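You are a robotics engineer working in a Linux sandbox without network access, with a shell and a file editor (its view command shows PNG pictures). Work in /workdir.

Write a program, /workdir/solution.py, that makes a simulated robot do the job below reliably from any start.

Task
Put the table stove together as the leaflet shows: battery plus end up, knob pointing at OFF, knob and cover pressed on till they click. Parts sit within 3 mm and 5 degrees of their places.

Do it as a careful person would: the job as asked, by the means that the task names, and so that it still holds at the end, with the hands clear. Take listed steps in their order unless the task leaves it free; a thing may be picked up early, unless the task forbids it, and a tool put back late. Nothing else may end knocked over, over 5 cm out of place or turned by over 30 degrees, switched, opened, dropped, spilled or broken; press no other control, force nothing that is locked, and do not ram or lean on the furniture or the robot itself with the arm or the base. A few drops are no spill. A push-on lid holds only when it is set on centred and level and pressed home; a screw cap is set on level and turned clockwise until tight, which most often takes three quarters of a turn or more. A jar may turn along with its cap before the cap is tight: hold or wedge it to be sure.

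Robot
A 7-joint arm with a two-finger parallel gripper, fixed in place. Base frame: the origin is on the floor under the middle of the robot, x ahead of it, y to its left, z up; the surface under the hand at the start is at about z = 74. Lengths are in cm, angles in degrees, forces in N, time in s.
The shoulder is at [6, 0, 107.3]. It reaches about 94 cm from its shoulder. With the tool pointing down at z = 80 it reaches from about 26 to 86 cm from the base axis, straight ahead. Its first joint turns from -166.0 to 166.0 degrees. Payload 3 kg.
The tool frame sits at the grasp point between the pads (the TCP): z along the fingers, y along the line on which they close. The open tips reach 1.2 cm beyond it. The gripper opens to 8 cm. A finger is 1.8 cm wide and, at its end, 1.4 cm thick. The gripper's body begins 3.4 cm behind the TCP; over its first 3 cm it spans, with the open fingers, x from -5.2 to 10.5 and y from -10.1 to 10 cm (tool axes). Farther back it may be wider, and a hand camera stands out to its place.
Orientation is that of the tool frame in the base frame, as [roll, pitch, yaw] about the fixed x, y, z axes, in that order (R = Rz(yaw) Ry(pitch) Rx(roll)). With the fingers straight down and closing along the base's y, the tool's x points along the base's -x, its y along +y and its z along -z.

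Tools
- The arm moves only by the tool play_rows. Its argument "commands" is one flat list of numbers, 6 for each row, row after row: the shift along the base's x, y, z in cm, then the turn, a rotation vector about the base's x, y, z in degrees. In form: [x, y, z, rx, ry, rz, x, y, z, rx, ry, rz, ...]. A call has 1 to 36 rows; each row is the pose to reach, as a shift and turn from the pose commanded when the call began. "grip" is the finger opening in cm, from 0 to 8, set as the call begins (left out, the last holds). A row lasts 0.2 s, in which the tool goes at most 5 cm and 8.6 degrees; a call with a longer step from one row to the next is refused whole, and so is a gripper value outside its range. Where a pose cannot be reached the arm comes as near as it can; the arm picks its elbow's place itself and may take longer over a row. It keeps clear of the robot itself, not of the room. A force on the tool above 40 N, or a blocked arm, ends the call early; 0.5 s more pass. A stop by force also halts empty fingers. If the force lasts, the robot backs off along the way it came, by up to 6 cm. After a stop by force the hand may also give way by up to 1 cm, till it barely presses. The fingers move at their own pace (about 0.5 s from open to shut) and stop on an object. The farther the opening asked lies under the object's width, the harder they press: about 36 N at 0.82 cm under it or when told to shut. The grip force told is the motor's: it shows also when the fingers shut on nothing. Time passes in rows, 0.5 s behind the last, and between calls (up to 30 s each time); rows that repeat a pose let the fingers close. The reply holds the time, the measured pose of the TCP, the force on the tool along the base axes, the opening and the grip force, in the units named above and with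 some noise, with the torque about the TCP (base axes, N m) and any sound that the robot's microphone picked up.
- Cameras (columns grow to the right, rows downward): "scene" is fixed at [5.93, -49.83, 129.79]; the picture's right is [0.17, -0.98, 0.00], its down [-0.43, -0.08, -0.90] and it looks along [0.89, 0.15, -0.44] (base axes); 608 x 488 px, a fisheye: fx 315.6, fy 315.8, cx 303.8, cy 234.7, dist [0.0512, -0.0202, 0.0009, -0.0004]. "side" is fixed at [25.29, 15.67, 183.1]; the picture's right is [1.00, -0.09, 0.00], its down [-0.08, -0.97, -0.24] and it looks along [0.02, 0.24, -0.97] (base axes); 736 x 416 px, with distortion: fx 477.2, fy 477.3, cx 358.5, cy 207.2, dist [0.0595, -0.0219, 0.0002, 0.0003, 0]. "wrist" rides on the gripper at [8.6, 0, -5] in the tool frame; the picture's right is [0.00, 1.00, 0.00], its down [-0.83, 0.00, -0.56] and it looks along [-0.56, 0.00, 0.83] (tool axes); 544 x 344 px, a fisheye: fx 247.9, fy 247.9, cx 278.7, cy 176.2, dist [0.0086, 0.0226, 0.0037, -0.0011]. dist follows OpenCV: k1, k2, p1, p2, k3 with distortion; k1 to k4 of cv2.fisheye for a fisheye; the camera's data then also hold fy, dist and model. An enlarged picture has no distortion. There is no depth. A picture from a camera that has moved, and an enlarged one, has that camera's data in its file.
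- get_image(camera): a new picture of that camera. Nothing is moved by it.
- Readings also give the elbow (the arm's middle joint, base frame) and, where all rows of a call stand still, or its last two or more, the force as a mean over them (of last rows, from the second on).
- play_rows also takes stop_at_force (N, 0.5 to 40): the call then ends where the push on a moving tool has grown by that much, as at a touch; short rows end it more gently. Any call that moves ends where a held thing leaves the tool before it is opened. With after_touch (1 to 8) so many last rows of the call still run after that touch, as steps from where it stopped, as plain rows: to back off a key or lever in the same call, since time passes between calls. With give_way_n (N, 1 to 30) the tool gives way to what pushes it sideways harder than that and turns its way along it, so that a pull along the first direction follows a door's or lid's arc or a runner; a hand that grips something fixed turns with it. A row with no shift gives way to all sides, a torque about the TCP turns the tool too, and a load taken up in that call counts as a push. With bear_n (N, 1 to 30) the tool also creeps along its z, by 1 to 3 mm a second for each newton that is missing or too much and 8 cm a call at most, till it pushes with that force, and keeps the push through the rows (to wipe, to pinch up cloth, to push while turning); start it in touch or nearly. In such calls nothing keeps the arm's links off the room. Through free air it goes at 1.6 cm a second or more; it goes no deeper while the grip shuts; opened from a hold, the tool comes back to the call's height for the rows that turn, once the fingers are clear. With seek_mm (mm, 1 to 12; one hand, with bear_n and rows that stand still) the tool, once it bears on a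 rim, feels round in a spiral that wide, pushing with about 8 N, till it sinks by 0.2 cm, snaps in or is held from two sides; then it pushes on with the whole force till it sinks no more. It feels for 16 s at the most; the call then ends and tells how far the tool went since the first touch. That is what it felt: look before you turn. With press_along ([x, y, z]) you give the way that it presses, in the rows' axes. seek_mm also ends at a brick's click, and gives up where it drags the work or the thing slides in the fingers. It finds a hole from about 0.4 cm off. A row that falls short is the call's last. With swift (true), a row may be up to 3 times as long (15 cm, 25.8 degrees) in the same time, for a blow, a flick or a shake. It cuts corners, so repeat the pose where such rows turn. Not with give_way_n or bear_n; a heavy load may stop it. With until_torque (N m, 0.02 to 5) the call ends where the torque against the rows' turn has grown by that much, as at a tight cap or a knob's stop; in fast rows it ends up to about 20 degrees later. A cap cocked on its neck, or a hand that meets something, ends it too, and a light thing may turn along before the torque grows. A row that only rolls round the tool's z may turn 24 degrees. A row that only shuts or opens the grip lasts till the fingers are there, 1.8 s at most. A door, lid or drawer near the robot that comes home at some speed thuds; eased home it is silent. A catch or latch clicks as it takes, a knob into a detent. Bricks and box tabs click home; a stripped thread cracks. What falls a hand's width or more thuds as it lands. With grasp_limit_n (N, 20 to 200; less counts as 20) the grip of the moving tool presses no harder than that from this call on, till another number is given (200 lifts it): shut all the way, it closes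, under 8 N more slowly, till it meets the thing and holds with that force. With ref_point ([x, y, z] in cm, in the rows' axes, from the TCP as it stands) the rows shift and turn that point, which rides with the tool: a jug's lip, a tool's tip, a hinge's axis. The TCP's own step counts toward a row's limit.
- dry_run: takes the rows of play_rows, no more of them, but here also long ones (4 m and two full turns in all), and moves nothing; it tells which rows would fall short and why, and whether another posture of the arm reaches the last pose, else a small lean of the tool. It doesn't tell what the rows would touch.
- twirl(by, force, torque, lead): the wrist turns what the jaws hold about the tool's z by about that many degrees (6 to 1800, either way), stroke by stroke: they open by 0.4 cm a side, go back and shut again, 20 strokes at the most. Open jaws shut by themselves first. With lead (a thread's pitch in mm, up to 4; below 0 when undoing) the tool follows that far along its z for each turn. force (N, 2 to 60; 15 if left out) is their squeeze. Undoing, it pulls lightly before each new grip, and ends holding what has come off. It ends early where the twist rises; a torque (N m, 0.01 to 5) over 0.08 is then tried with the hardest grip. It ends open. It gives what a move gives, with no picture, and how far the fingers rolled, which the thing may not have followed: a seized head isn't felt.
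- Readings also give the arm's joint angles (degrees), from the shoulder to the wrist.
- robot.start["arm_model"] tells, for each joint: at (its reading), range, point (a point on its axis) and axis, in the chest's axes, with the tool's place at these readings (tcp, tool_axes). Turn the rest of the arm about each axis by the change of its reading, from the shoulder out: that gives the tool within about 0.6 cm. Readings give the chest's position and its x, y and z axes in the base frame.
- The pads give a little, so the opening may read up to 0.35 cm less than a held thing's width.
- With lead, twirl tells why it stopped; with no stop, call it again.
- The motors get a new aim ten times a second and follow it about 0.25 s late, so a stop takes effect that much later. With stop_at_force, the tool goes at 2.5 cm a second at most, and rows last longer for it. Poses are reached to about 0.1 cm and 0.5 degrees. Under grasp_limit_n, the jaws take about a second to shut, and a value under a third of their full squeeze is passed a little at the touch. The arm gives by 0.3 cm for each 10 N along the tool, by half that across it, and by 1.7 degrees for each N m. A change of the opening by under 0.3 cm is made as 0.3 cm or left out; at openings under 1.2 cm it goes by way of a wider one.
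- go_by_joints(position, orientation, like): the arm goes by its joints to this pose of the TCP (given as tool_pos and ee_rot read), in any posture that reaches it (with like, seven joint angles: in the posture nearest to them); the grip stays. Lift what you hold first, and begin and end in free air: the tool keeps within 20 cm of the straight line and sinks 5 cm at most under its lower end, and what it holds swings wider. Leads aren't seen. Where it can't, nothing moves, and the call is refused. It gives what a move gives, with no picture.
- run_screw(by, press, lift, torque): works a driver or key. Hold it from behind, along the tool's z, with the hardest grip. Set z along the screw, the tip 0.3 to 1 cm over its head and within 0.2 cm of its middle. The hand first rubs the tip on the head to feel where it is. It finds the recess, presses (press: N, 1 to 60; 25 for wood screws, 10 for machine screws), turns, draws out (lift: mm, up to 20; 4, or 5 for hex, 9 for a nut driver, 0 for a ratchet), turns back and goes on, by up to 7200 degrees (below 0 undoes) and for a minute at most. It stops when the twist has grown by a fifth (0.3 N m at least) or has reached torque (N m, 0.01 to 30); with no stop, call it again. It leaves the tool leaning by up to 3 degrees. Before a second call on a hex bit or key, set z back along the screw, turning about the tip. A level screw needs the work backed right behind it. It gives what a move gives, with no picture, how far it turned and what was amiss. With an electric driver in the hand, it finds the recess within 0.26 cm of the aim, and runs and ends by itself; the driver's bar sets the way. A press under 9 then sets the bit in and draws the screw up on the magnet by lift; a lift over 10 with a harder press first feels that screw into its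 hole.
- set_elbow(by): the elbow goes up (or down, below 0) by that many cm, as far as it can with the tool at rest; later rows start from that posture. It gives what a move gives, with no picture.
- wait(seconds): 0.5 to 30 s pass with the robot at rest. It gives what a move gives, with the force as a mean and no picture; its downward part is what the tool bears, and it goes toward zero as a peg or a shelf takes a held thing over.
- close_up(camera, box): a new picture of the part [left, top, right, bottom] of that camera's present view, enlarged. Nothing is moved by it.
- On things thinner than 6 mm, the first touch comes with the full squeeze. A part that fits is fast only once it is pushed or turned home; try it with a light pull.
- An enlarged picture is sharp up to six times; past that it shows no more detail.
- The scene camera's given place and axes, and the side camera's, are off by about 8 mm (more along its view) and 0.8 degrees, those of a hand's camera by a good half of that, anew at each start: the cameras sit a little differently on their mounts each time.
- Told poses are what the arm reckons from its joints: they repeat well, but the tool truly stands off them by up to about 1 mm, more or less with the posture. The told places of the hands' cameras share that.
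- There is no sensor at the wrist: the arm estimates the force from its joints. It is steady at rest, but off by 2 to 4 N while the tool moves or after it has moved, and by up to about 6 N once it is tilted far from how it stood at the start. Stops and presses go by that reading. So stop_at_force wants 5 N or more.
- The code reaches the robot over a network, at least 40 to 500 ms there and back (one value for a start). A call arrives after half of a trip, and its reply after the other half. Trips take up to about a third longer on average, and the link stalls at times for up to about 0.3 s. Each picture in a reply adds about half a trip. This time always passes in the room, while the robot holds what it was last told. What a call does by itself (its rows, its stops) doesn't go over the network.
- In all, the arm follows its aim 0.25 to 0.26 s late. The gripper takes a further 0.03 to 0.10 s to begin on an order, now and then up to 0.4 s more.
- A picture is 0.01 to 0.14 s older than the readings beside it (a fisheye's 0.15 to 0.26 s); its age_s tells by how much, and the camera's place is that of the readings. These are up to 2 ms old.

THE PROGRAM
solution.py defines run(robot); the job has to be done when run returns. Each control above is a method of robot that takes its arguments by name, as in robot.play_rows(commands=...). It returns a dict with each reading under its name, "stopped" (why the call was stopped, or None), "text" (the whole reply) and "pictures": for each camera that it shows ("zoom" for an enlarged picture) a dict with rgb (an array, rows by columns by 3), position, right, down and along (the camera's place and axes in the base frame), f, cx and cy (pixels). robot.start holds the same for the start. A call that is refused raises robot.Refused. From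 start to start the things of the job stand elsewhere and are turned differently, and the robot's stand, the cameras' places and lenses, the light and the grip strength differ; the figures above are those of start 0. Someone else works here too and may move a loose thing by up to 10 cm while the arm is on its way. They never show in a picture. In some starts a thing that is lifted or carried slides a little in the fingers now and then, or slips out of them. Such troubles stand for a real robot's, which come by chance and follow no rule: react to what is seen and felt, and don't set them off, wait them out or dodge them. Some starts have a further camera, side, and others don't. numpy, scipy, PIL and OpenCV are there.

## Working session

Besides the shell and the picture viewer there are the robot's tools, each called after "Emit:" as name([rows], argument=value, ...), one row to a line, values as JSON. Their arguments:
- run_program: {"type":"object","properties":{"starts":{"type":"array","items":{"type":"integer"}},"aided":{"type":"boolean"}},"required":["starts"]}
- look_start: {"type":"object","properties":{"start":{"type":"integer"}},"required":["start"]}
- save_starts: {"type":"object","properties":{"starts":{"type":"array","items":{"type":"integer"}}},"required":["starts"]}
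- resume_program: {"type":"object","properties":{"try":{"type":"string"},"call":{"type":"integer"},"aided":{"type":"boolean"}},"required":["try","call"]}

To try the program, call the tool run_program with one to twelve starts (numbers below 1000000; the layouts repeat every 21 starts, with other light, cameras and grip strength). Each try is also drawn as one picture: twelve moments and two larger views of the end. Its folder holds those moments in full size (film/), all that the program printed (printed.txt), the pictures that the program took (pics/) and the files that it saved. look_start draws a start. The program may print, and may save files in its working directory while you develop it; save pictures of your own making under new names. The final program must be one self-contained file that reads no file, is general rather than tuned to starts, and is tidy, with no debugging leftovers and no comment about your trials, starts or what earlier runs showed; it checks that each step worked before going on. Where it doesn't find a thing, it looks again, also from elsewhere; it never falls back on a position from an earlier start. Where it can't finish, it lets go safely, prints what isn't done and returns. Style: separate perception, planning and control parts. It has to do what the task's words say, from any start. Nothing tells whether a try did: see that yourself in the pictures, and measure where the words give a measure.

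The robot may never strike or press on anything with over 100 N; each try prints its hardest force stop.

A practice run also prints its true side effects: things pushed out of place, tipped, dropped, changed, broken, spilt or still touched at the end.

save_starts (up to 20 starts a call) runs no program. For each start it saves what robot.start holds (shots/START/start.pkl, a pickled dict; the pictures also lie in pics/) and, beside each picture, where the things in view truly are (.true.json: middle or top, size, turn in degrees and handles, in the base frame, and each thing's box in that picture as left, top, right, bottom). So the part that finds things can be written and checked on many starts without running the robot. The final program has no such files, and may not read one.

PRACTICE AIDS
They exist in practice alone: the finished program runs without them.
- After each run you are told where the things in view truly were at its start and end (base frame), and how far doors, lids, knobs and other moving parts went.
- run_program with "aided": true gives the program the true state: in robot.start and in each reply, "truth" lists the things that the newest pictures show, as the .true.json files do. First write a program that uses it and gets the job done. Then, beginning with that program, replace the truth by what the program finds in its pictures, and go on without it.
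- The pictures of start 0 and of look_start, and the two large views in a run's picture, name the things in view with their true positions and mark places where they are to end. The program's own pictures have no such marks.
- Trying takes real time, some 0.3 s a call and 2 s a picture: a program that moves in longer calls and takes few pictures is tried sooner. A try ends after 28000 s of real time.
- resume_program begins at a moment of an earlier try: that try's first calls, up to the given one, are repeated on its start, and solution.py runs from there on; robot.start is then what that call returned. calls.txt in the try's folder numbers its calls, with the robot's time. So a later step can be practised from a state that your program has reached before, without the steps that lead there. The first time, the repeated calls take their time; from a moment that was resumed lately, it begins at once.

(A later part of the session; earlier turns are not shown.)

```bash
cd /workdir; cat dev/src/40*.py
```

```text
# ======================================================================================
# Perception, part 2: finding the table and the things on it
# ======================================================================================

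# Ranges of hue, saturation and value, with the table top taken as white, and how much of a
# thing of that colour is sure to show it.
COLOURS = {
    "blue": ((200, 245), (0.3, 1), (0, 9), 0.5),
    "brass": ((37, 55), (0.45, 1), (0, 9), 0.5),
    "wood": ((27, 40), (0.33, 0.7), (0, 9), 0.6),
    "copper": ((12, 28), (0.25, 1), (0, 9), 0.25),
    "red": ((0, 15), (0.2, 1), (0, 9), 0.2),
    "black": ((0, 360), (0, 0.25), (0, 0.52), 0.6),
    "grey": ((0, 360), (0, 0.15), (0.2, 0.9), 0.6),
    "white": ((0, 360), (0, 0.25), (0.5, 9), 0.6),
}
ON_A_SURFACE = (0.5, 0.5, 0.02, 0.05, 0.05, 4)


class Table:
    """The table top; x of its frame leads from the robot to the wall behind it."""

    def __init__(self, pose, half):
        self.pose, self.half = pose, np.array(half)
        self.rim = Thing(Shape("table", "white", [block(*np.outer(half, (-1, 1)), (-3, 0))]), pose)

    def inset(self, points):
        """How far points lie inside the edges, seen from above."""
        return (self.half - abs(apply(inverse(self.pose), points)[..., :2])).min(-1)

    def places(self, step, margin=0.0):
        return apply(self.pose, lattice(*(span(half - margin, step) for half in self.half), [0]))


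def find_table(views, centre):
    """Finds the four straight edges at which the light top ends, in the plane of the top."""
    step, steps = 0.5, span(125, 0.5)
    ground = lattice(steps, steps, [0])
    rise, count = np.zeros((len(ground), 2)), np.full(len(ground), 0.5)
    for view in views:
        pixels = view.pixels(ground + (*centre[:2], TABLE))
        light = np.log(sample(view.rgb, pixels).mean(1) + 5).reshape(len(steps), -1)
        slope, seen = np.stack(np.gradient(light), -1).reshape(-1, 2), view.within(pixels, 8)
        rise[seen] += (slope / (norm(slope, axis=1, keepdims=True) + 0.03))[seen]
        count += seen
    ground, rise, offsets = ground[count > 1, :2], (rise / count[:, None])[count > 1], span(180, step)

    def sides(angle, least, most):
        way, width = heading_vector(angle)[:2], offsets - offsets[:, None]
        profile = np.bincount(np.rint((ground @ way - offsets[0]) / step).astype(int), rise @ way, len(offsets))
        profile = np.convolve(profile, (1, 2, 1), "same")
        gain = (profile[:, None] - profile) * (width > least) * (width < most)
        return gain.max(), offsets[list(np.unravel_index(gain.argmax(), gain.shape))]

    ahead = bearing(sum(view.pose[:3, 2] for view in views))
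    angle = max(ahead + span(50, 0.5), key=lambda trial: sides(trial, 50, 90)[0])
    ends = np.array([sides(angle, 50, 90)[1], sides(angle + 90, 100, 180)[1]])
    pose = frame((*centre[:2], TABLE), Z * angle) @ frame((*ends.mean(1), 0))
    return Table(pose, np.ptp(ends, axis=1) / 2)


def lies_over(base, points):
    corners, inner = base.shape.solids[0].corners, apply(inverse(base.pose), points)
    return ((inner > corners.min(0)) & (inner < corners.max(0)))[..., :2].all(-1)


class Relief:
    """The height of the tallest of some things within a margin of each place."""

    def __init__(self, things, margin):
        heights = np.full((400, 400), TABLE, np.float32)
        for thing in things:
            skin = thing.skin(0.6)
            np.maximum.at(heights, self.cells(skin), skin[:, 2])
        self.heights = cv2.dilate(heights, cv2.getStructuringElement(cv2.MORPH_ELLIPSE, (2 * margin + 1,) * 2))

    @staticmethod
    def cells(points):
        return tuple(np.clip(np.rint(points[:, :2]).astype(int) + 200, 0, 399).T)

    def at(self, points):
        return self.heights[self.cells(points)]


@dataclass
class World:
    """What is known of the room: the things, which of them have to be found anew, and which is held."""

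    table: Table = None
    things: list = field(default_factory=list)
    doubtful: list = field(default_factory=list)
    held: Thing = None

    def get(self, shape):
        return next((thing for thing in self.things if thing.shape is shape), None)

    def without(self, *things):
        return [thing for thing in self.things if thing not in things]

    def riders(self, base):
        """The parts that stand on or in the stove or the stand."""
        parts = [thing for thing in self.things if thing.shape in LEANS and thing is not self.held]
        return [part for part in parts if base.shape in (STAND, STOVE) and lies_over(base, part.pose[:3, 3])]

    def move(self, thing, pose):
        """Notes a new pose for a thing, and for the parts that ride on it."""
        change = pose @ inverse(thing.pose)
        for other in [*self.riders(thing), thing]:
            other.pose = change @ other.pose

    def doubt(self, thing):
        if thing not in self.doubtful:
            self.doubtful.append(thing)

    def lose(self):
        """Notes that the held part has fallen to somewhere below, and returns it."""
        part, self.held = self.held, None
        part.pose = raised(part.pose, self.supported([part.middle])[0, 2] - part.skin(1.0)[:, 2].min())
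        self.doubt(part)
        return part

    def certain(self, *others):
        """A copy without the doubtful things, the others, and whatever rides on these."""
        gone = [*self.doubtful, *others]
        return World(self.table, self.without(*gone, *(part for base in gone for part in self.riders(base))))

    def supported(self, places):
        """The places, lifted onto the stand's board or the stove's plate where these lie."""
        places = np.array(places, float)
        places[:, 2] = TABLE
        for thing in self.things:
            if thing.shape in (STAND, STOVE):
                places[lies_over(thing, places), 2] = TABLE + (BOARD if thing.shape is STAND else PLATE)
        return places

    def vacant(self, places):
        """Those of the places, on what lies there, where no known thing stands."""
        places = self.supported(places)
        for thing in self.things:
            if thing.shape is not FIN:
                places = places[~thing.hides(places + Z * 0.7, thing.middle + (0.1, 0.1, 500))]
        taken = KDTree(np.vstack([thing.skin(0.6) for thing in self.things]))
        return places[taken.query(places + Z, distance_upper_bound=1.0)[0] > 0.6]


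def tinted(view, colour, world):
    """A mask of the pixels that have one of the COLOURS."""
    if view.tints is None:
        ground = view.on_level(lattice(*(np.linspace(0, size, 24) for size in view.size)), TABLE)
        ground = ground[world.table.inset(ground) > 0] if world.table else ground[:0]
        bare = ground[view.sees(ground, [view.hand, *world.things])]
        if len(bare) > 10:
            white = np.percentile(sample(view.rgb, view.pixels(bare)), 60, axis=0)
        else:
            white = np.percentile(view.rgb[::8, ::8], 85, axis=(0, 1))
        view.tints = cv2.cvtColor(view.rgb / np.float32(white + 1), cv2.COLOR_RGB2HSV)
    low, high = np.array(COLOURS[colour][:3], float).T
    return cv2.inRange(view.tints, low, high).astype(np.float32) / 255


def sightings_of(views, thing, screens):
    near = [view for view in views
            if view.within(view.pixels(thing.middle), -thing.shape.reach * view.scale(thing.middle))]
    sightings = [Sighting(view, thing, [view.hand, *screens]) for view in near]
    return [sighting for sighting in sightings if len(sighting.points) > 12]


def likeness_of(sightings, pose, directions):
    """How well an outline follows the pictures' edge directions, from about 0 (not at all) to 1."""
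    outlines = [sighting.outline(pose) for sighting in sightings]
    agreement = [sample(image, pixels) * doubled(normals) for image, (pixels, normals) in zip(directions, outlines)]
    return np.vstack(agreement).sum(1).mean()


def fit(views, thing, screens, spread=ON_A_SURFACE, reaches=(8, 3, 2), axes=None):
    """Moves the thing onto its edges in the views; spread says how free it is along and about axes.

    Returns its likeness.
    """
    axes = frame(thing.pose[:3, 3]) if axes is None else axes
    rest = inverse(axes) @ thing.pose
    sightings = sightings_of(views, thing, screens)
    if not sightings:
        return 0.0

    def poses_of(numbers):
        return [axes @ frame(numbers[:3], numbers[3:]) @ rest] * len(sightings)

    thing.pose = poses_of(adjust(sightings, poses_of, spread, reaches))[0]
    return likeness_of(sightings, thing.pose, [sighting.view.directions for sighting in sightings])


def best_pose(sighting, poses, step):
    """Of many poses, about step apart, the one at which the edges are most like the picture's."""
    view = sighting.view
    points, tangents = thinned(sighting.points, 150), thinned(sighting.tangents, 150)
    directions = cv2.GaussianBlur(view.directions, (0, 0), 0.4 * step * view.scale(poses[0, :3, 3]))
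    in_camera = np.float32(view.from_base @ poses).transpose(0, 2, 1)
    here, there = (view.flatten(np.float32(ends) @ in_camera[:, :3, :3] + in_camera[:, 3:, :3])
                   for ends in (points, points + 0.05 * tangents))
    return poses[(sample(directions, here) * doubled(unit(there - here))).sum((1, 2)).argmin()]


def track(views, thing, screens, reach, axes=None):
    """Like fit, for a thing that may be off by as much as reach along and about the axes."""
    axes = frame(thing.pose[:3, 3]) if axes is None else axes
    sightings = sightings_of(views, thing, screens)
    if not sightings:
        return 0.0
    per_cm = np.repeat([1, np.degrees(1 / thing.shape.reach)], 3)
    step = next(step for step in np.geomspace(0.06, 3, 60) if np.prod(2 * (reach // (per_cm * step)) + 1) < 8000)
    moves = lattice(*(np.arange(-count, count + 1) for count in reach // (per_cm * step))) * per_cm * step
    poses = axes @ np.array([frame(move[:3], move[3:]) for move in moves]) @ inverse(axes) @ thing.pose
    scale, expected = sightings[0].view.scale(thing.middle), thing.pose
    results = []
    for start, first_reach in ((expected, 0.1), (best_pose(sightings[0], poses, step), step)):
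        thing.pose = start
        reaches = (int(first_reach * scale) + 3, 4, 2)
        results.append((fit(views, thing, screens, np.multiply(reach, 0.3), reaches, axes), thing.pose))
    likeness, thing.pose = results[int(results[1][0] > results[0][0] + 0.02)]
    if is_round(thing.shape):
        thing.pose = thing.pose @ frame(turn=-Z * turn_between(np.eye(4), inverse(expected) @ thing.pose))
    return likeness


def colour_share(views, thing, world):
    """The largest share of the thing's surface that one of the views shows in its colour."""
    skin, shares = thing.skin(round(thing.shape.reach / 8, 2)), [0.0]
    for view in views:
        seen = skin[view.sees(skin, [thing, view.hand, *world.without(thing)])]
        if len(seen) > 0.1 * len(skin):
            shares.append(sample(tinted(view, thing.shape.colour, world), view.pixels(seen)).mean())
    return max(shares)


def sweep(view, shape, rests, places, step, directions, mask):
    """Slides the shape's outline over the places; yields the best (likeness, pose) of each patch."""
    blur = 0.45 * step * view.scale(places.mean(0))
    directions = cv2.GaussianBlur(directions, (0, 0), blur) * np.float32(np.hypot(1, blur / 1.8))
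    patches = np.floor(places[:, :2] / (24 * step)) @ (1, 1000)
    for patch in np.unique(patches):
        some, best = places[patches == patch], (0.0, None)
        centre, in_camera = some.mean(0), apply(view.from_base, some).astype(np.float32)[:, None]

        def look_up(image, points, which=slice(None)):
            return sample(image, view.flatten(in_camera[which] + np.float32(points @ view.pose[:3, :3])))

        for rest in rests:
            eye = apply(inverse(rest), view.eye - centre)
            grain = 2.0 ** np.round(np.log2(norm(eye) / 8))
            points, tangents, face = shape.sketch(tuple(np.round(eye / grain) * grain + 0.01))
            tint = np.minimum(look_up(mask, apply(rest, face)).mean(1) / COLOURS[shape.colour][3], 1)
            likely = tint > 0.4
            if likely.any():
                points = apply(rest, points)
                wanted = doubled(view.normals(centre + points, tangents @ rest[:3, :3].T)).ravel() / len(points)
                likeness = look_up(directions, points, likely).reshape(likely.sum(), -1) @ wanted * tint[likely]
                if likeness.max() > best[0]:
                    best = likeness.max(), shifted(rest, some[likely][likeness.argmax()])
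        if best[0] > 0.1:
            yield best


def spun(shape, rest, step, middle=0.0, reach=180.0):
    """The resting pose turned about the vertical in steps that move its outline by about step."""
    return [frame(turn=Z * (middle + turn)) @ rest for turn in span(reach, np.degrees(step / shape.reach))]


def fresh_directions(view, world):
    """The view's edge directions, faded where the known things or the table's rim account for them."""
    known = tuple(world.things)
    if view.fresh[0] != known:
        expected = np.zeros_like(view.directions)
        for thing in [*known, *([world.table.rim] if world.table else [])]:
            if thing not in view.outlines:
                sightings = sightings_of([view], thing, world.without(thing))
                view.outlines[thing] = [sighting.outline(thing.pose) for sighting in sightings]
            radius = int(3.5 + 0.08 * min(view.scale(thing.middle), 60))
            for pixels, normals in view.outlines[thing]:
                for pixel, direction in zip(np.rint(pixels).astype(int).tolist(), doubled(normals).tolist()):
                    cv2.circle(expected, pixel, radius, direction, -1)
        agreement = (expected * unit(view.directions)).sum(2, keepdims=True).clip(0, 1)
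        view.fresh = known, view.directions * np.float32(1 - 0.8 * agreement)
    return view.fresh[1]


def propose(view, shape, rests, places, step, world):
    """Yields (likeness, pose) for the most promising of the resting poses at the places."""
    middles = places + Z * apply(rests[0], shape.middle)[2]
    pixels, mask = view.pixels(middles), tinted(view, shape.colour, world)
    likely = view.within(pixels)
    if likely.any():
        size = (int(2 * shape.reach * view.scale(middles[likely].mean(0))) + 1,) * 2
        directions = fresh_directions(view, world)
        signs = cv2.blur(np.dstack([mask, norm(directions, axis=2) > 0.4]), size)
        likely[likely] = sample(signs, pixels[likely]).min(1) > 0.015
        likely[likely] = view.sees(middles[likely], [t for t in world.things if t.shape in (LEAFLET, STOVE)])
    if likely.any():
        yield from sweep(view, shape, rests, places[likely], step, directions, mask)


def credit(views, thing, world):
    """A thing's likeness to the edges that nothing known accounts for, less if it is hidden or lacks its colour."""
    sightings = sightings_of(views, thing, world.things)
    if not sightings:
        return 0.0
    likeness = likeness_of(sightings, thing.pose, [fresh_directions(sighting.view, world) for sighting in sightings])
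    shown, tint = max(sighting.share for sighting in sightings), colour_share(views, thing, world)
    return likeness * min(1.0, 1.8 * shown) * min(1.0, tint / COLOURS[thing.shape.colour][3])


def best_first(entries):
    return sorted(entries, key=lambda entry: -entry[0])


def hunt(views, shape, rests, places, step, world, tries=12):
    """Looks for a shape that rests at one of the places. Returns (credit, thing), best first."""
    tried, found = [], []
    for _, pose in best_first(entry for view in views for entry in propose(view, shape, rests, places, step, world)):
        if len(tried) < tries and not any(abs(pose - other).max() < 1.5 * step for other in tried):
            tried.append(pose)
            thing, first = Thing(shape, pose), int(step * max(12, min(v.scale(pose[:3, 3]) for v in views))) + 2
            fit(views, thing, world.things, (step, step) + ON_A_SURFACE[2:], (first, 3, 2))
            found.append((credit(views, thing, world), thing))
    return best_first(found)


def settle(views, shape, pose, world):
    """Fits a part freely to views from several sides. Returns (credit, thing)."""
    thing = Thing(shape, pose)
    for reach in (0.5, 0.2):
        first = int(reach * min(view.scale(thing.middle) for view in views)) + 2
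        fit(views, thing, world.things, [reach] * 3 + [20 * reach] * 3, (first, first // 2 + 1, 2), frame(thing.middle))
    sunk = TABLE - thing.skin(0.45)[:, 2].min()
    thing.pose = raised(thing.pose, max(sunk, 0))
    return credit(views, thing, world) * (sunk < 0.4), thing


def attitudes(shape, count=120):
    """Groups of poses, centred on the origin, that together point a shape in every direction."""
    leans = np.degrees(np.arccos(np.linspace(1, -1, count)))
    tips = [frame(turn=heading_vector(137.5 * i) * lean) @ frame(-shape.middle) for i, lean in enumerate(leans)]
    spins = [0] if is_round(shape) else range(0, 360, 12)
    return [[frame(turn=Z * spin) @ tip for tip in tips[first:first + 12] for spin in spins]
            for first in range(0, count, 12)]


def hunt_leaning(views, shape, places, world):
    """Like hunt, for a part that may lie at any angle and on other things."""
    step, found = shape.reach / 11, []
    places = places[np.unique(np.floor(places[:, :2] / step), axis=0, return_index=True)[1]]
    places = world.supported(places) + Z * (1 + shape.reach / 4)
    proposals = [(*entry, view) for view in views for rests in attitudes(shape)
                 for entry in propose(view, shape, rests, places, step, world)]
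    for _, pose, view in best_first(proposals)[:20]:
        thing = Thing(shape, pose)
        ray = unit(thing.middle - view.eye)
        other = min(views, key=lambda other: unit(thing.middle - other.eye) @ ray)
        sighting = Sighting(other, thing, [])
        if len(sighting.points):
            pose = best_pose(sighting, np.array([shifted(pose, ray * way) for way in span(6, step / 2)]), step)
        found.append(settle(views, shape, pose, world))
    return found


def plus_end_checked(views, battery, world):
    """The battery's pose, reversed if the red of its jacket reaches the end taken for plus."""
    def redness(height):
        points = apply(battery.pose, circle(1.66, height, 0.2)[0])
        return np.concatenate([[0.0]] + [
            sample(tinted(view, "red", world), view.pixels(points[view.sees(points, [battery, *world.things])]))
            for view in views]).mean()

    return battery.pose @ frame(Z * 6.0, X * 180) if redness(5.2) > redness(0.8) + 0.1 else battery.pose


def find_part(views, shape, places, guesses, world):
    """Looks for a part that may have fallen, near the guessed poses or at one of the places."""
    step, flat = 0.25, []
    for lean in LEANS[shape]:
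        rest = resting(shape, lean)
        rests = [rest] if is_round(shape) and lean % 180 == 0 else spun(shape, rest, 1.5 * step)
        flat += hunt(views, shape, rests, world.supported(places), step, world, 5)
    flat = best_first(flat)
    free = [settle(views, shape, pose, world) for pose in [*guesses, *(thing.pose for _, thing in flat[:3])]]
    if max([entry[0] for entry in flat + free], default=0) < 0.62 and len(views) < 5:
        free += hunt_leaning(views, shape, places, world)
    found = best_first(flat + [(0.9 * worth, thing) for worth, thing in free])
    for _, thing in found[:3] if shape is BATTERY else ():
        thing.pose = plus_end_checked(views, thing, world)
    return found
```

```bash
cd /workdir; cat dev/src/00*.py dev/src/50*.py dev/src/55*.py dev/src/60*.py
```

```text
"""Puts the table stove together as its leaflet shows.

Lengths are in cm, angles in degrees and forces in N. The parts of the program are: geometry
and the shapes of the things, perception (the hand camera alone), planning, control, and the job.
"""

from dataclasses import dataclass, field, replace
from functools import cached_property, lru_cache

import cv2
import numpy as np
from numpy.linalg import norm
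from scipy.optimize import least_squares
from scipy.spatial import KDTree
from scipy.spatial.transform import Rotation


# ======================================================================================
# Planning, part 1: what the arm can reach
# ======================================================================================


def tool_pose(place, heading, pitch=0.0):
    """Fingers down with the camera looking towards heading; a pitch below 0 raises the camera."""
    return frame(place, Z * (heading + 180)) @ frame(turn=Y * pitch) @ frame(turn=X * 180)


def heading_of(tools):
    return np.degrees(np.arctan2(-tools[..., 0, 1], tools[..., 1, 1]))


class Kinematics:
    """The arm's joints, with the elbow kept up."""

    def __init__(self, start):
        model, chest = start["arm_model"], np.array(start["chest position"])
        self.zero = np.array(model["at"])
        self.limits = np.array(model["range"]).T
        self.points = np.array(model["point"]) + chest
        self.axes = unit(np.array(model["axis"]))
        self.tool = frame(np.array(model["tcp"]) + chest)
        self.tool[:3, :3] = Rotation.from_matrix(np.array(model["tool_axes"]).T).as_matrix()
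        self.shoulder = self.points[0]

    def azimuth(self, places):
        return bearing((np.asarray(places) - self.shoulder).T)

    def radius(self, places):
        return norm((np.asarray(places) - self.shoulder)[..., :2], axis=-1)

    def place(self, azimuth, radius, height):
        return self.shoulder * (1, 1, 0) + heading_vector(azimuth) * radius + Z * height

    def roll(self, tools):
        """About what the last joint reads at these tool poses."""
        middle = self.limits[:, 6].mean()
        return middle + wrap(self.azimuth(tools[..., :3, 3]) - heading_of(tools) - middle)

    def forward(self, joints):
        """Tool poses, joint axes and joint places for rows of joint angles."""
        chain = np.tile(np.eye(4), (len(joints), 1, 1))
        axes, points = [], []
        for axis, point, turns in zip(self.axes, self.points, (joints - self.zero).T):
            axes.append(chain[:, :3, :3] @ axis)
            points.append(chain[:, :3, :3] @ point + chain[:, :3, 3])
            link = np.tile(np.eye(4), (len(joints), 1, 1))
            link[:, :3, :3] = Rotation.from_rotvec(turns[:, None] * axis, degrees=True).as_matrix()
            link[:, :3, 3] = point - link[:, :3, :3] @ point
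            chain = chain @ link
        return chain @ self.tool, np.stack(axes, 1), np.stack(points, 1)

    def solve(self, tools):
        """Joint angles for a stack of tool poses, and their room to the limits (below 0: no way)."""
        tools = np.asarray(tools)
        far = (self.radius(tools[:, :3, 3]) - 50) / 30
        joints = np.array([0, 15, 0, 125, 0, 40, 0]) + far[:, None] * (0, 35, 0, -55, 0, 15, 0)
        joints[:, 0], joints[:, 6] = self.azimuth(tools[:, :3, 3]), self.roll(tools)
        ease = np.array([1, 1, 0.15, 1, 1, 1, 1])
        for damping in np.geomspace(0.1, 1e-4, 16):
            reached, axes, points = self.forward(joints)
            twist = Rotation.from_matrix(tools[:, :3, :3] @ reached[:, :3, :3].transpose(0, 2, 1))
            miss = np.hstack([(tools[:, :3, 3] - reached[:, :3, 3]) / 30, twist.as_rotvec()])
            effect = np.dstack([np.cross(axes, reached[:, None, :3, 3] - points) / 30, axes]) * ease[:, None]
            gram = effect.transpose(0, 2, 1) @ effect + damping * np.eye(6)
            step = (effect @ np.linalg.solve(gram, miss[..., None]))[..., 0] * ease
            joints = np.clip(joints + np.degrees(step).clip(-30, 30), *self.limits)
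        room = np.minimum(joints - self.limits[0] - (0, 0, 0, 14, 0, 0, 0), self.limits[1] - joints).min(1)
        return joints, np.where(norm(miss, axis=1) < 0.004, room, -1.0)


# ======================================================================================
# Planning, part 2: the leaflet's steps and the ways to hold each part
# ======================================================================================


@dataclass(eq=False)
class Step:
    """A part and its seat in the stove's frame, which it enters depth above its end."""

    shape: Shape
    seat: np.ndarray
    depth: float
    pressed: bool = False
    clicks: bool = False


STEPS = [
    Step(IGNITER, raised(frame(SPARK_SOCKET), 0.4), 1.4),
    Step(PROBE, raised(frame(PROBE_SOCKET), 0.4), 1.4),
    Step(HEAD, frame(Z * 0.4), 1.6),
    Step(PAN, frame(), 0.4),
    Step(RING, frame(Z * 3.8), 1.2),
    Step(CAP, frame(Z * 3.8), 1.2),
    *(Step(FIN, pose, 1.58) for pose in SLOTS),
    Step(BATTERY, raised(frame(WELL), -3.8), 5.2, pressed=True),
    Step(COVER, frame(WELL), 1.4, pressed=True, clicks=True),
    Step(KNOB, raised(frame(STEM, Z * 90), 0.2), 1.1, pressed=True, clicks=True),
]


@dataclass(eq=False)
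class Grip:
    """The tool's pose in the frame of a part, the part's width there, and what speaks against it.

    A hand that comes at a slant, an angle about its x axis, tips the part as it closes.
    """

    tool: np.ndarray
    width: float
    cost: float
    shallow: bool = False
    slant: float = 0.0

    @property
    def approach(self):
        return self.tool @ frame(turn=X * self.slant)


def grips(tips, width, cost=0.0, at=(0, 0), headings=(0,)):
    """Grips from above at several pitches, with the fingertips reaching down to the height tips."""
    found = []
    for pitch in range(-40, 31, 10):
        height = tips + 1.2 * np.cos(np.radians(pitch)) + 0.9 * abs(np.sin(np.radians(pitch)))
        found += [Grip(tool_pose((*at, height), heading, pitch), width, cost + abs(pitch) / 25)
                  for heading in headings]
    return found


GRIPS = {
    IGNITER: grips(1.75, 1.2) + grips(3.85, 0.24, 4),
    PROBE: grips(1.75, 1.2) + grips(3.8, 0.6, 4),
    HEAD: grips(1.9, 5.4) + grips(3.55, 2.8, 2),
    PAN: grips(0.8, 0.3, 0, (7.29, 0), (90, -90)) + grips(1.15, 0.3, 1, (7.29, 0), (90, -90)),
    RING: grips(0.25, 5.8),
    CAP: grips(1.42, 2.4),
    FIN: grips(5.55, 6.6, 0, (2.1, 0), (90, -90)) + grips(5.0, 0.5, 8, (0.3, 0), (0, 180)),
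    BATTERY: grips(4.6, 3.3),
    COVER: grips(0.9, 5.0),
    KNOB: grips(0.25, 4.0, headings=range(0, 360, 15)),
}

# Where a fallen part can be pinched: a point, the closing line (None: any diameter), width and cost.
PINCHES = {
    IGNITER: [(Z * 2.4, None, 1.2, 0), (Z * 2.9, None, 1.2, 0.3)],
    PROBE: [(Z * 2.4, None, 1.2, 0), (Z * 2.9, None, 1.2, 0.3)],
    HEAD: [(Z * 2.75, None, 5.4, 0), (Z * 4.1, None, 2.8, 2), (Z * 0.7, None, 2.15, 2)],
    PAN: [],
    RING: [(Z * 0.55, None, 5.8, 0)],
    CAP: [(Z * 1.65, None, 2.4, 0), (Z * 0.5, None, 1.05, 2)],
    FIN: [((0, 0, 4.4), X, 2.4, 0), ((2.1, 0, 6.65), X, 6.6, 1.5), ((0, 0, 2.5), X, 2.4, 1), ((3, 0, 6.7), Z, 1.4, 3),
          ((0, 0, 6.5), Y, 0.5, 4), ((4.3, 0, 6.9), Y, 0.5, 4), ((0, 0, 3.5), Y, 0.5, 4), ((0, 0, 0.9), Y, 0.5, 4)],
    BATTERY: [(Z * 4.0, None, 3.3, 0), (Z * 5.0, None, 3.3, 0.5), (Z * 2.5, None, 3.3, 0), (Z * 1.2, None, 3.3, 0.5)],
    COVER: [(Z * 1.8, None, 5.0, 0)],
    KNOB: [(Z * 0.65, None, 4.0, 0), (Z * 2.1, Y, 0.94, 2)],
}
PAD = lattice(np.linspace(-0.9, 0.9, 37), [0], np.linspace(-0.6, 1.2, 37))
SPINS = [frame(turn=Z * angle) for angle in range(0, 360, 15)]


def equivalents(shape, pose):
    """The poses in which a part looks as it does in this one."""
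    return np.array([pose @ spin for spin in SPINS] if is_round(shape) else [pose])


def way_out(tool):
    """The steepest direction in which open fingers can leave a part."""
    return unit(Z - tool[..., :3, 1] * tool[..., 2:3, 1])


def grips_for(part):
    """The usual grips, and for a part that is not upright those that suit the way it lies."""
    found = list(GRIPS[part.shape])
    for point, line, width, cost in PINCHES[part.shape] if lean_of(part.pose) > 12 else ():
        line = unit(np.cross(part.pose[:3, 2] + X * 1e-6, Z)) if line is None else part.pose[:3, :3] @ line
        up = unit(Z - line * line[2])
        for side, pitch, depth in lattice((1, -1), range(-60, 46, 5), (1.2, 0.8, 0.48, 0.16)) if up[2] > 0.7 else ():
            tool = np.eye(4)
            tool[:3, :3] = np.column_stack([np.cross(up, line * side), line * side, -up])
            tool = tool @ frame(turn=-Y * pitch)
            pad = apply(tool, PAD)
            spot = pad[abs(pad @ up - (pad @ up).min() - depth) < 0.06].mean(0)
            tool = inverse(part.pose) @ shifted(tool, apply(part.pose, point) - spot)
            found.append(Grip(tool, width, cost + 0.4 / depth + (pitch / 45) ** 2, depth < 0.3))
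    return found


def slanted_grips(part):
    """Grips for a part that stands where the hand cannot come level."""
    return [replace(grip, tool=frame(turn=Z * spin) @ raised(grip.tool, lift), slant=slant,
                    cost=grip.cost + abs(slant) / 10 + 2 * lift)
            for grip in GRIPS[part.shape] if is_round(part.shape) and grip.cost < 2
            for spin, slant, lift in lattice((0, 5, 10), span(20, 10), (0,))]


def offset_from(part, seat):
    """How far a part's foot or middle is from where it would be on its seat, and how far it is turned."""
    pose = inverse(seat) @ part.pose
    distance = max(norm(apply(pose, point) - point) for point in (np.zeros(3), part.shape.middle))
    return distance, lean_of(pose) if is_round(part.shape) else norm(turn_between(np.eye(4), pose))


# ======================================================================================
# Planning, part 3: grasps, view points and ways that keep clear of everything
# ======================================================================================

LEAST_GAPS = np.array([0.07] * 2 + [0.2] * 2 + [0.25] * 6)
EASY_GAPS = np.array([0.5] * 2 + [1.0] * 2 + [2.5] * 6)
NO_WAY = 1000.0
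HOVER = 8.0


class Setback(Exception):
    """Something did not go as planned; the step may be tried again."""


class Impasse(Exception):
    """The job cannot be finished."""


@dataclass
class Landing:
    """The pose that a held part is to take; the fingers open to opening when it is short of that."""

    pose: np.ndarray
    opening: float
    short: float = 0.0
    on_seat: bool = True


def spread_for(width, play):
    """The opening that leaves play at each side of a part."""
    return float(np.clip(width + 2 * play, 1.5, 8))


class Planner:
    def __init__(self, kinematics, world):
        self.kinematics, self.world = kinematics, world
        self.shunned = []

    def room_gap(self, points):
        """How far points are from the table top, the wall and the robot's own column."""
        gaps = np.minimum(points[..., 2] - TABLE, self.kinematics.radius(points) - 12)
        table = self.world.table
        return np.minimum(gaps, table.half[0] - 1.5 - apply(inverse(table.pose), points)[..., 0]) if table else gaps

    def room_gaps(self, tools, opening):
        """For each tool pose the gap between each box of the hand and the room."""
        corners = np.einsum("tij,bcj->tbci", tools[:, :3, :3], hand_corners(opening))
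        return self.room_gap(corners + tools[:, None, None, :3, 3]).min(2)

    def hand_gaps(self, tool, opening, things):
        """The gap at each box of the hand: a row for the room and one for each thing close by."""
        boxes, back = hand_boxes(opening), inverse(tool)
        middles, halves = boxes.mean(2), np.ptp(boxes, axis=2) / 2
        corners = apply(tool, hand_corners(opening))
        rows = [self.room_gap(corners).min(1)]
        low, high = corners.min((0, 1)) - 3, corners.max((0, 1)) + 3
        for thing in things:
            if norm(thing.middle - np.clip(thing.middle, low, high)) < thing.shape.reach:
                skin = thing.skin(1.0 if thing.shape is LEAFLET else 0.45)
                skin = apply(back, skin[skin[:, 2] > low[2]])
                skin = skin[(abs(skin - (2.7, 0, -10)) < (11, 14.5, 14)).all(1)].astype(np.float32)
                if len(skin):
                    beyond = np.maximum(abs(skin[:, None] - np.float32(middles)) - np.float32(halves), 0)
                    rows.append(np.sqrt(np.einsum("ijk,ijk->ij", beyond, beyond).min(0)) - (thing.shape is LEAFLET))
        return np.array(rows)

    def reach_costs(self, tools):
        """What speaks against each tool pose on the part of the arm's joints and links."""
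        joints, room = self.kinematics.solve(tools)
        _, axes, places = self.kinematics.forward(joints)
        knuckles = places[:, 5:6] + axes[:, 5:6] * [[-6], [6]]
        links = np.concatenate([np.linspace(places[:, 3], places[:, 5], 6, axis=1), knuckles], 1)
        free = self.room_gap(links[:, 4:]).min(1) > 7
        leaflet = self.world.get(LEAFLET)
        if leaflet:
            free &= KDTree(leaflet.skin(1.0)).query(links)[0].min(1) > 8
        return np.where(free & (room > 3), 3 * np.maximum(1 - room / 25, 0) ** 2, NO_WAY)

    def best_station(self, tools, opening, things, biases=0.0, bound=NO_WAY):
        """Of poses for the tool to come down to, the cost and the number of the best one under bound."""
        costs = 8 * abs(tools[:, 2, 1]) + abs(self.kinematics.roll(tools) + 20) / 400 + biases
        for other in self.shunned:
            costs += [2.0 * is_near(tool, other, 3, 20) for tool in tools]
        costs[(tools[:, 2, 2] > -0.2) | (abs(tools[:, 2, 1]) > 0.72)] = NO_WAY
        costs[(self.room_gaps(tools, opening) < LEAST_GAPS).any(1)] = NO_WAY
        hovers, some, best = tools.copy(), costs < bound, (bound, None)
        hovers[:, :3, 3] += way_out(tools) * HOVER
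        if some.any():
            costs[some] += self.reach_costs(np.concatenate([tools[some], hovers[some]])).reshape(2, -1).max(0)
        for number in np.argsort(costs):
            crowding = 0.0
            for share in (0, 0.25, 0.55, 1):
                if costs[number] + crowding < best[0]:
                    gaps = self.hand_gaps(blend(tools[number], hovers[number], share), opening, things)
                    squeeze = (np.maximum(1 - gaps / EASY_GAPS, 0) ** 3).max(1).sum() * 3
                    crowding = max(crowding, squeeze if (gaps >= LEAST_GAPS).all() else NO_WAY)
            if costs[number] + crowding < best[0]:
                best = costs[number] + crowding, number
        return best

    def seating(self, part, grip, step, bound=NO_WAY):
        """The cost of bringing a held part to its seat, and how to (None if there is no way under bound)."""
        seat, others = self.world.get(STOVE).pose @ step.seat, self.world.without(part)
        poses, best = equivalents(part.shape, seat), (bound, None)
        for short, play in lattice((0, 0.35, 0.7, 1.6, 2.6), (0.45, 0.2)):
            extra, opening = 6 * short / step.depth + 2 * (play < 0.3), spread_for(grip.width, play)
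            if short <= max(step.depth - 0.45, 0) and extra < best[0]:
                cost, number = self.best_station(raised(poses @ grip.tool, short + 0.1), opening, others, extra, best[0])
                if number is not None:
                    best = cost, Landing(poses[number], opening, short)
        return best

    def parking(self, part, grip, place, bound=NO_WAY):
        """Like seating, for setting a part down at a place on the table, as upright as may be."""
        held, leans = inverse(grip.tool), abs(np.array(LEANS[part.shape]))
        tools, biases = [], []
        for rest in np.unique(leans):
            trials = [tool_pose((0, 0, 0), self.kinematics.azimuth(place), pitch) for pitch in range(-75, 50)]
            misses = np.array([abs(lean_of(tool @ held) - rest) for tool in trials])
            for number in np.flatnonzero((misses < 13) & (np.rint(misses) % 4 == 0) | (misses == misses.min())):
                skin = apply(trials[number] @ held, part.shape.skin(0.3))
                tool = shifted(trials[number], -np.append(skin.mean(0)[:2], skin[:, 2].min()))
                tools += [shifted(spin @ tool, place) for spin in SPINS[::2]]
                biases += [rest / 8 + misses[number] / 2] * len(SPINS[::2])
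        opening = spread_for(grip.width, 0.9)
        cost, number = self.best_station(raised(np.array(tools), 0.1), opening, self.world.without(part),
                                         np.array(biases), bound)
        return cost, None if number is None else Landing(tools[number] @ held, opening, on_seat=False)

    def free_place(self, part):
        """A place on the table with much room round it, well within reach and not far from the part."""
        places = self.world.table.places(2.0, 8)
        taken = KDTree(np.vstack([thing.skin(1.0)[:, :2] for thing in self.world.without(part)]))
        worth = np.minimum(taken.query(places[:, :2])[0], 17) + np.minimum(self.world.table.inset(places), 14)
        worth -= np.maximum(abs(self.kinematics.radius(places) - 52) - 10, 0) / 2
        return places[(worth - norm(places - part.middle, axis=1) / 25).argmax()]

    def landing(self, part, grip, step):
        """Where to take a held part: to its seat, or else to the table for a better grip."""
        return self.seating(part, grip, step)[1] or self.parking(part, grip, self.free_place(part))[1]

    def takings(self, part, choices):
        """For each of the grips that there is room for: its cost, itself, the part's matching pose, the opening."""
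        poses, options = equivalents(part.shape, part.pose), []
        for grip in choices:
            best = (NO_WAY,)
            for play, extra in ((0.9, 0), (0.4, 1), (0.2, 3)):
                tools, opening = poses @ grip.approach, spread_for(grip.width, play + abs(grip.slant) / 50)
                cost, number = self.best_station(tools, opening, self.world.things, extra + grip.cost, best[0])
                if number is not None:
                    best = cost, grip, poses[number], opening
            if best[0] < NO_WAY:
                options.append(best)
        return sorted(options, key=lambda option: option[0])

    def grasp(self, part, step):
        """The grip, the part's matching pose and the opening that serve best to bring it on its way."""
        options = self.takings(part, grips_for(part)) or self.takings(part, slanted_grips(part))
        for plan, goal in ((self.seating, step), (self.parking, self.free_place(part))):
            best = NO_WAY, None
            for cost, *option in options:
                if cost < best[0]:
                    more, landing = plan(part, option[0], goal, best[0] - cost)
                    best = (cost + more, option) if landing else best
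            if best[1]:
                return best[1]
        raise Setback(f"there is no room to take the {part.shape.name}")

    def pressing(self, part, seat):
        """A tool pose in which the shut fingers stand on top of a part on its seat."""
        choices = grips(part.shape.skin(1.0)[:, 2].max(), 0, headings=range(0, 360, 15))
        tools = seat @ np.array([grip.tool for grip in choices])
        number = self.best_station(tools, 0, self.world.without(part), [2 * grip.cost for grip in choices])[1]
        if number is None:
            raise Setback(f"there is no room to press on the {part.shape.name}")
        return tools[number]

    def unloading(self, part, tool):
        """The tool's pose, moved to a free place and as far down as the hand can go."""
        place = self.free_place(part)
        goal = frame(turn=Z * (self.kinematics.azimuth(place) - self.kinematics.azimuth(tool[:3, 3]))) @ tool
        goal[:3, 3] = place
        return raised(goal, 0.3 - self.room_gaps(goal[None], 8).min())

    def view_point(self, points, distance, mount, earlier):
        """A tool pose from which the camera sees the points, from another side than the earlier views."""
        target, tools, biases = points.mean(0), [], []
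        things = self.world.without(self.world.held)
        for extra, swing, pitch in lattice((0, 8, 16), span(160, 20), (-25, -10, 10, 25)):
            tool = tool_pose((0, 0, 0), self.kinematics.azimuth(target) + swing, pitch)
            tools.append(shifted(tool, target - apply(tool @ mount, Z * (distance + extra))))
            apart = min([norm((tool @ mount)[:3, 2] - unit(target - view.eye)) for view in earlier], default=1)
            biases.append(extra / 8 + abs(swing) / 90 + abs(pitch + 10) / 30 + 10 * max(0.55 - apart, 0))
        costs, best = self.reach_costs(np.array(tools)) + biases, (NO_WAY, None)
        for number in np.argsort(costs):
            if costs[number] < best[0] and self.hand_gaps(tools[number], 8, things).min() > 2.5:
                eye = (tools[number] @ mount)[:3, 3]
                cost = costs[number] + 6 * np.any([thing.hides(points, eye) for thing in things], axis=0).mean()
                best = (cost, tools[number]) if cost < best[0] else best
        if best[1] is None:
            raise Setback("there is no place to look from")
        return best[1]

    def way(self, start, end, opening):
        """Tool poses up from start and across to end, or to above end where things close by are tall.

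        A part is carried low and away from the table's edges. The empty hand, which goes fast,
        stays over everything that someone might have pushed into its way.
        """
        load = self.world.held
        things = self.world.without(load)
        body = hand_skin(round(opening, 1))
        if load:
            body = np.vstack([body, apply(inverse(start), load.skin(0.6))])
        under = Relief(things, 2)
        around = Relief([thing for thing in things if thing.shape is not LEAFLET], 12)
        aside = unit(np.cross(Z, (end - start)[:3, 3])) * min(norm((end - start)[:2, 3]) / 25, 1)
        options = []
        for bow in span(20, 5):
            tools = self.crossing(start, end, TABLE, bow * aside)
            tools[:, 2, 3] = 0
            points = [apply(tool, body) for tool in tools]
            heights = np.array([(under.at(some) - some[:, 2]).max() for some in points])
            if not load or self.shunned:
                hang = np.array([-some[:, 2].min() for some in points])
                heights = np.maximum(heights, np.maximum(around.at(tools[:, :3, 3]), TABLE + 4) + hang)
            heights = np.array([start[2, 3], *(heights + 1.5), end[2, 3]])
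            heights = np.max([heights[:-2], heights[1:-1], heights[2:]], axis=0)
            tools[:, 2, 3] = np.minimum(np.maximum.accumulate(heights), np.maximum.accumulate(heights[::-1])[::-1])
            brink = np.maximum(1 - self.world.table.inset(tools[:, :3, 3]) / 15, 0).mean() if load else 0
            if self.room_gaps(tools, opening).min() > 0.2:
                options.append((-tools[:, 2, 3].mean() - abs(bow) / 8 - 12 * brink, tools))
        for _, tools in best_first(options):
            if self.reach_costs(tools).max() < NO_WAY:
                return tools
        raise Setback("there is no clear way")

    def crossing(self, start, end, height, bow):
        """Poses from over start to over end, no lower than height, bulging sideways by bow."""
        kinematics, ends = self.kinematics, np.array([start, end])
        rolls, places = kinematics.roll(ends), np.maximum(ends[:, :3, 3], (-np.inf, -np.inf, height))
        leans = [frame(turn=-Z * heading_of(pose)) @ pose for pose in ends]
        count = int(max((norm(places[1] - places[0]) + norm(bow)) / 2.5, np.ptp(rolls) / 6, norm(turn_between(*leans)) / 6)) + 2
        tools = []
        for share in np.linspace(0, 1, count):
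            place = places[0] + share * (places[1] - places[0]) + 4 * share * (1 - share) * bow
            heading = kinematics.azimuth(place) - rolls[0] - share * (rolls[1] - rolls[0])
            tools.append(frame(turn=Z * heading) @ blend(*leans, share))
            tools[-1][:3, 3] = place
        return np.array(tools)
```

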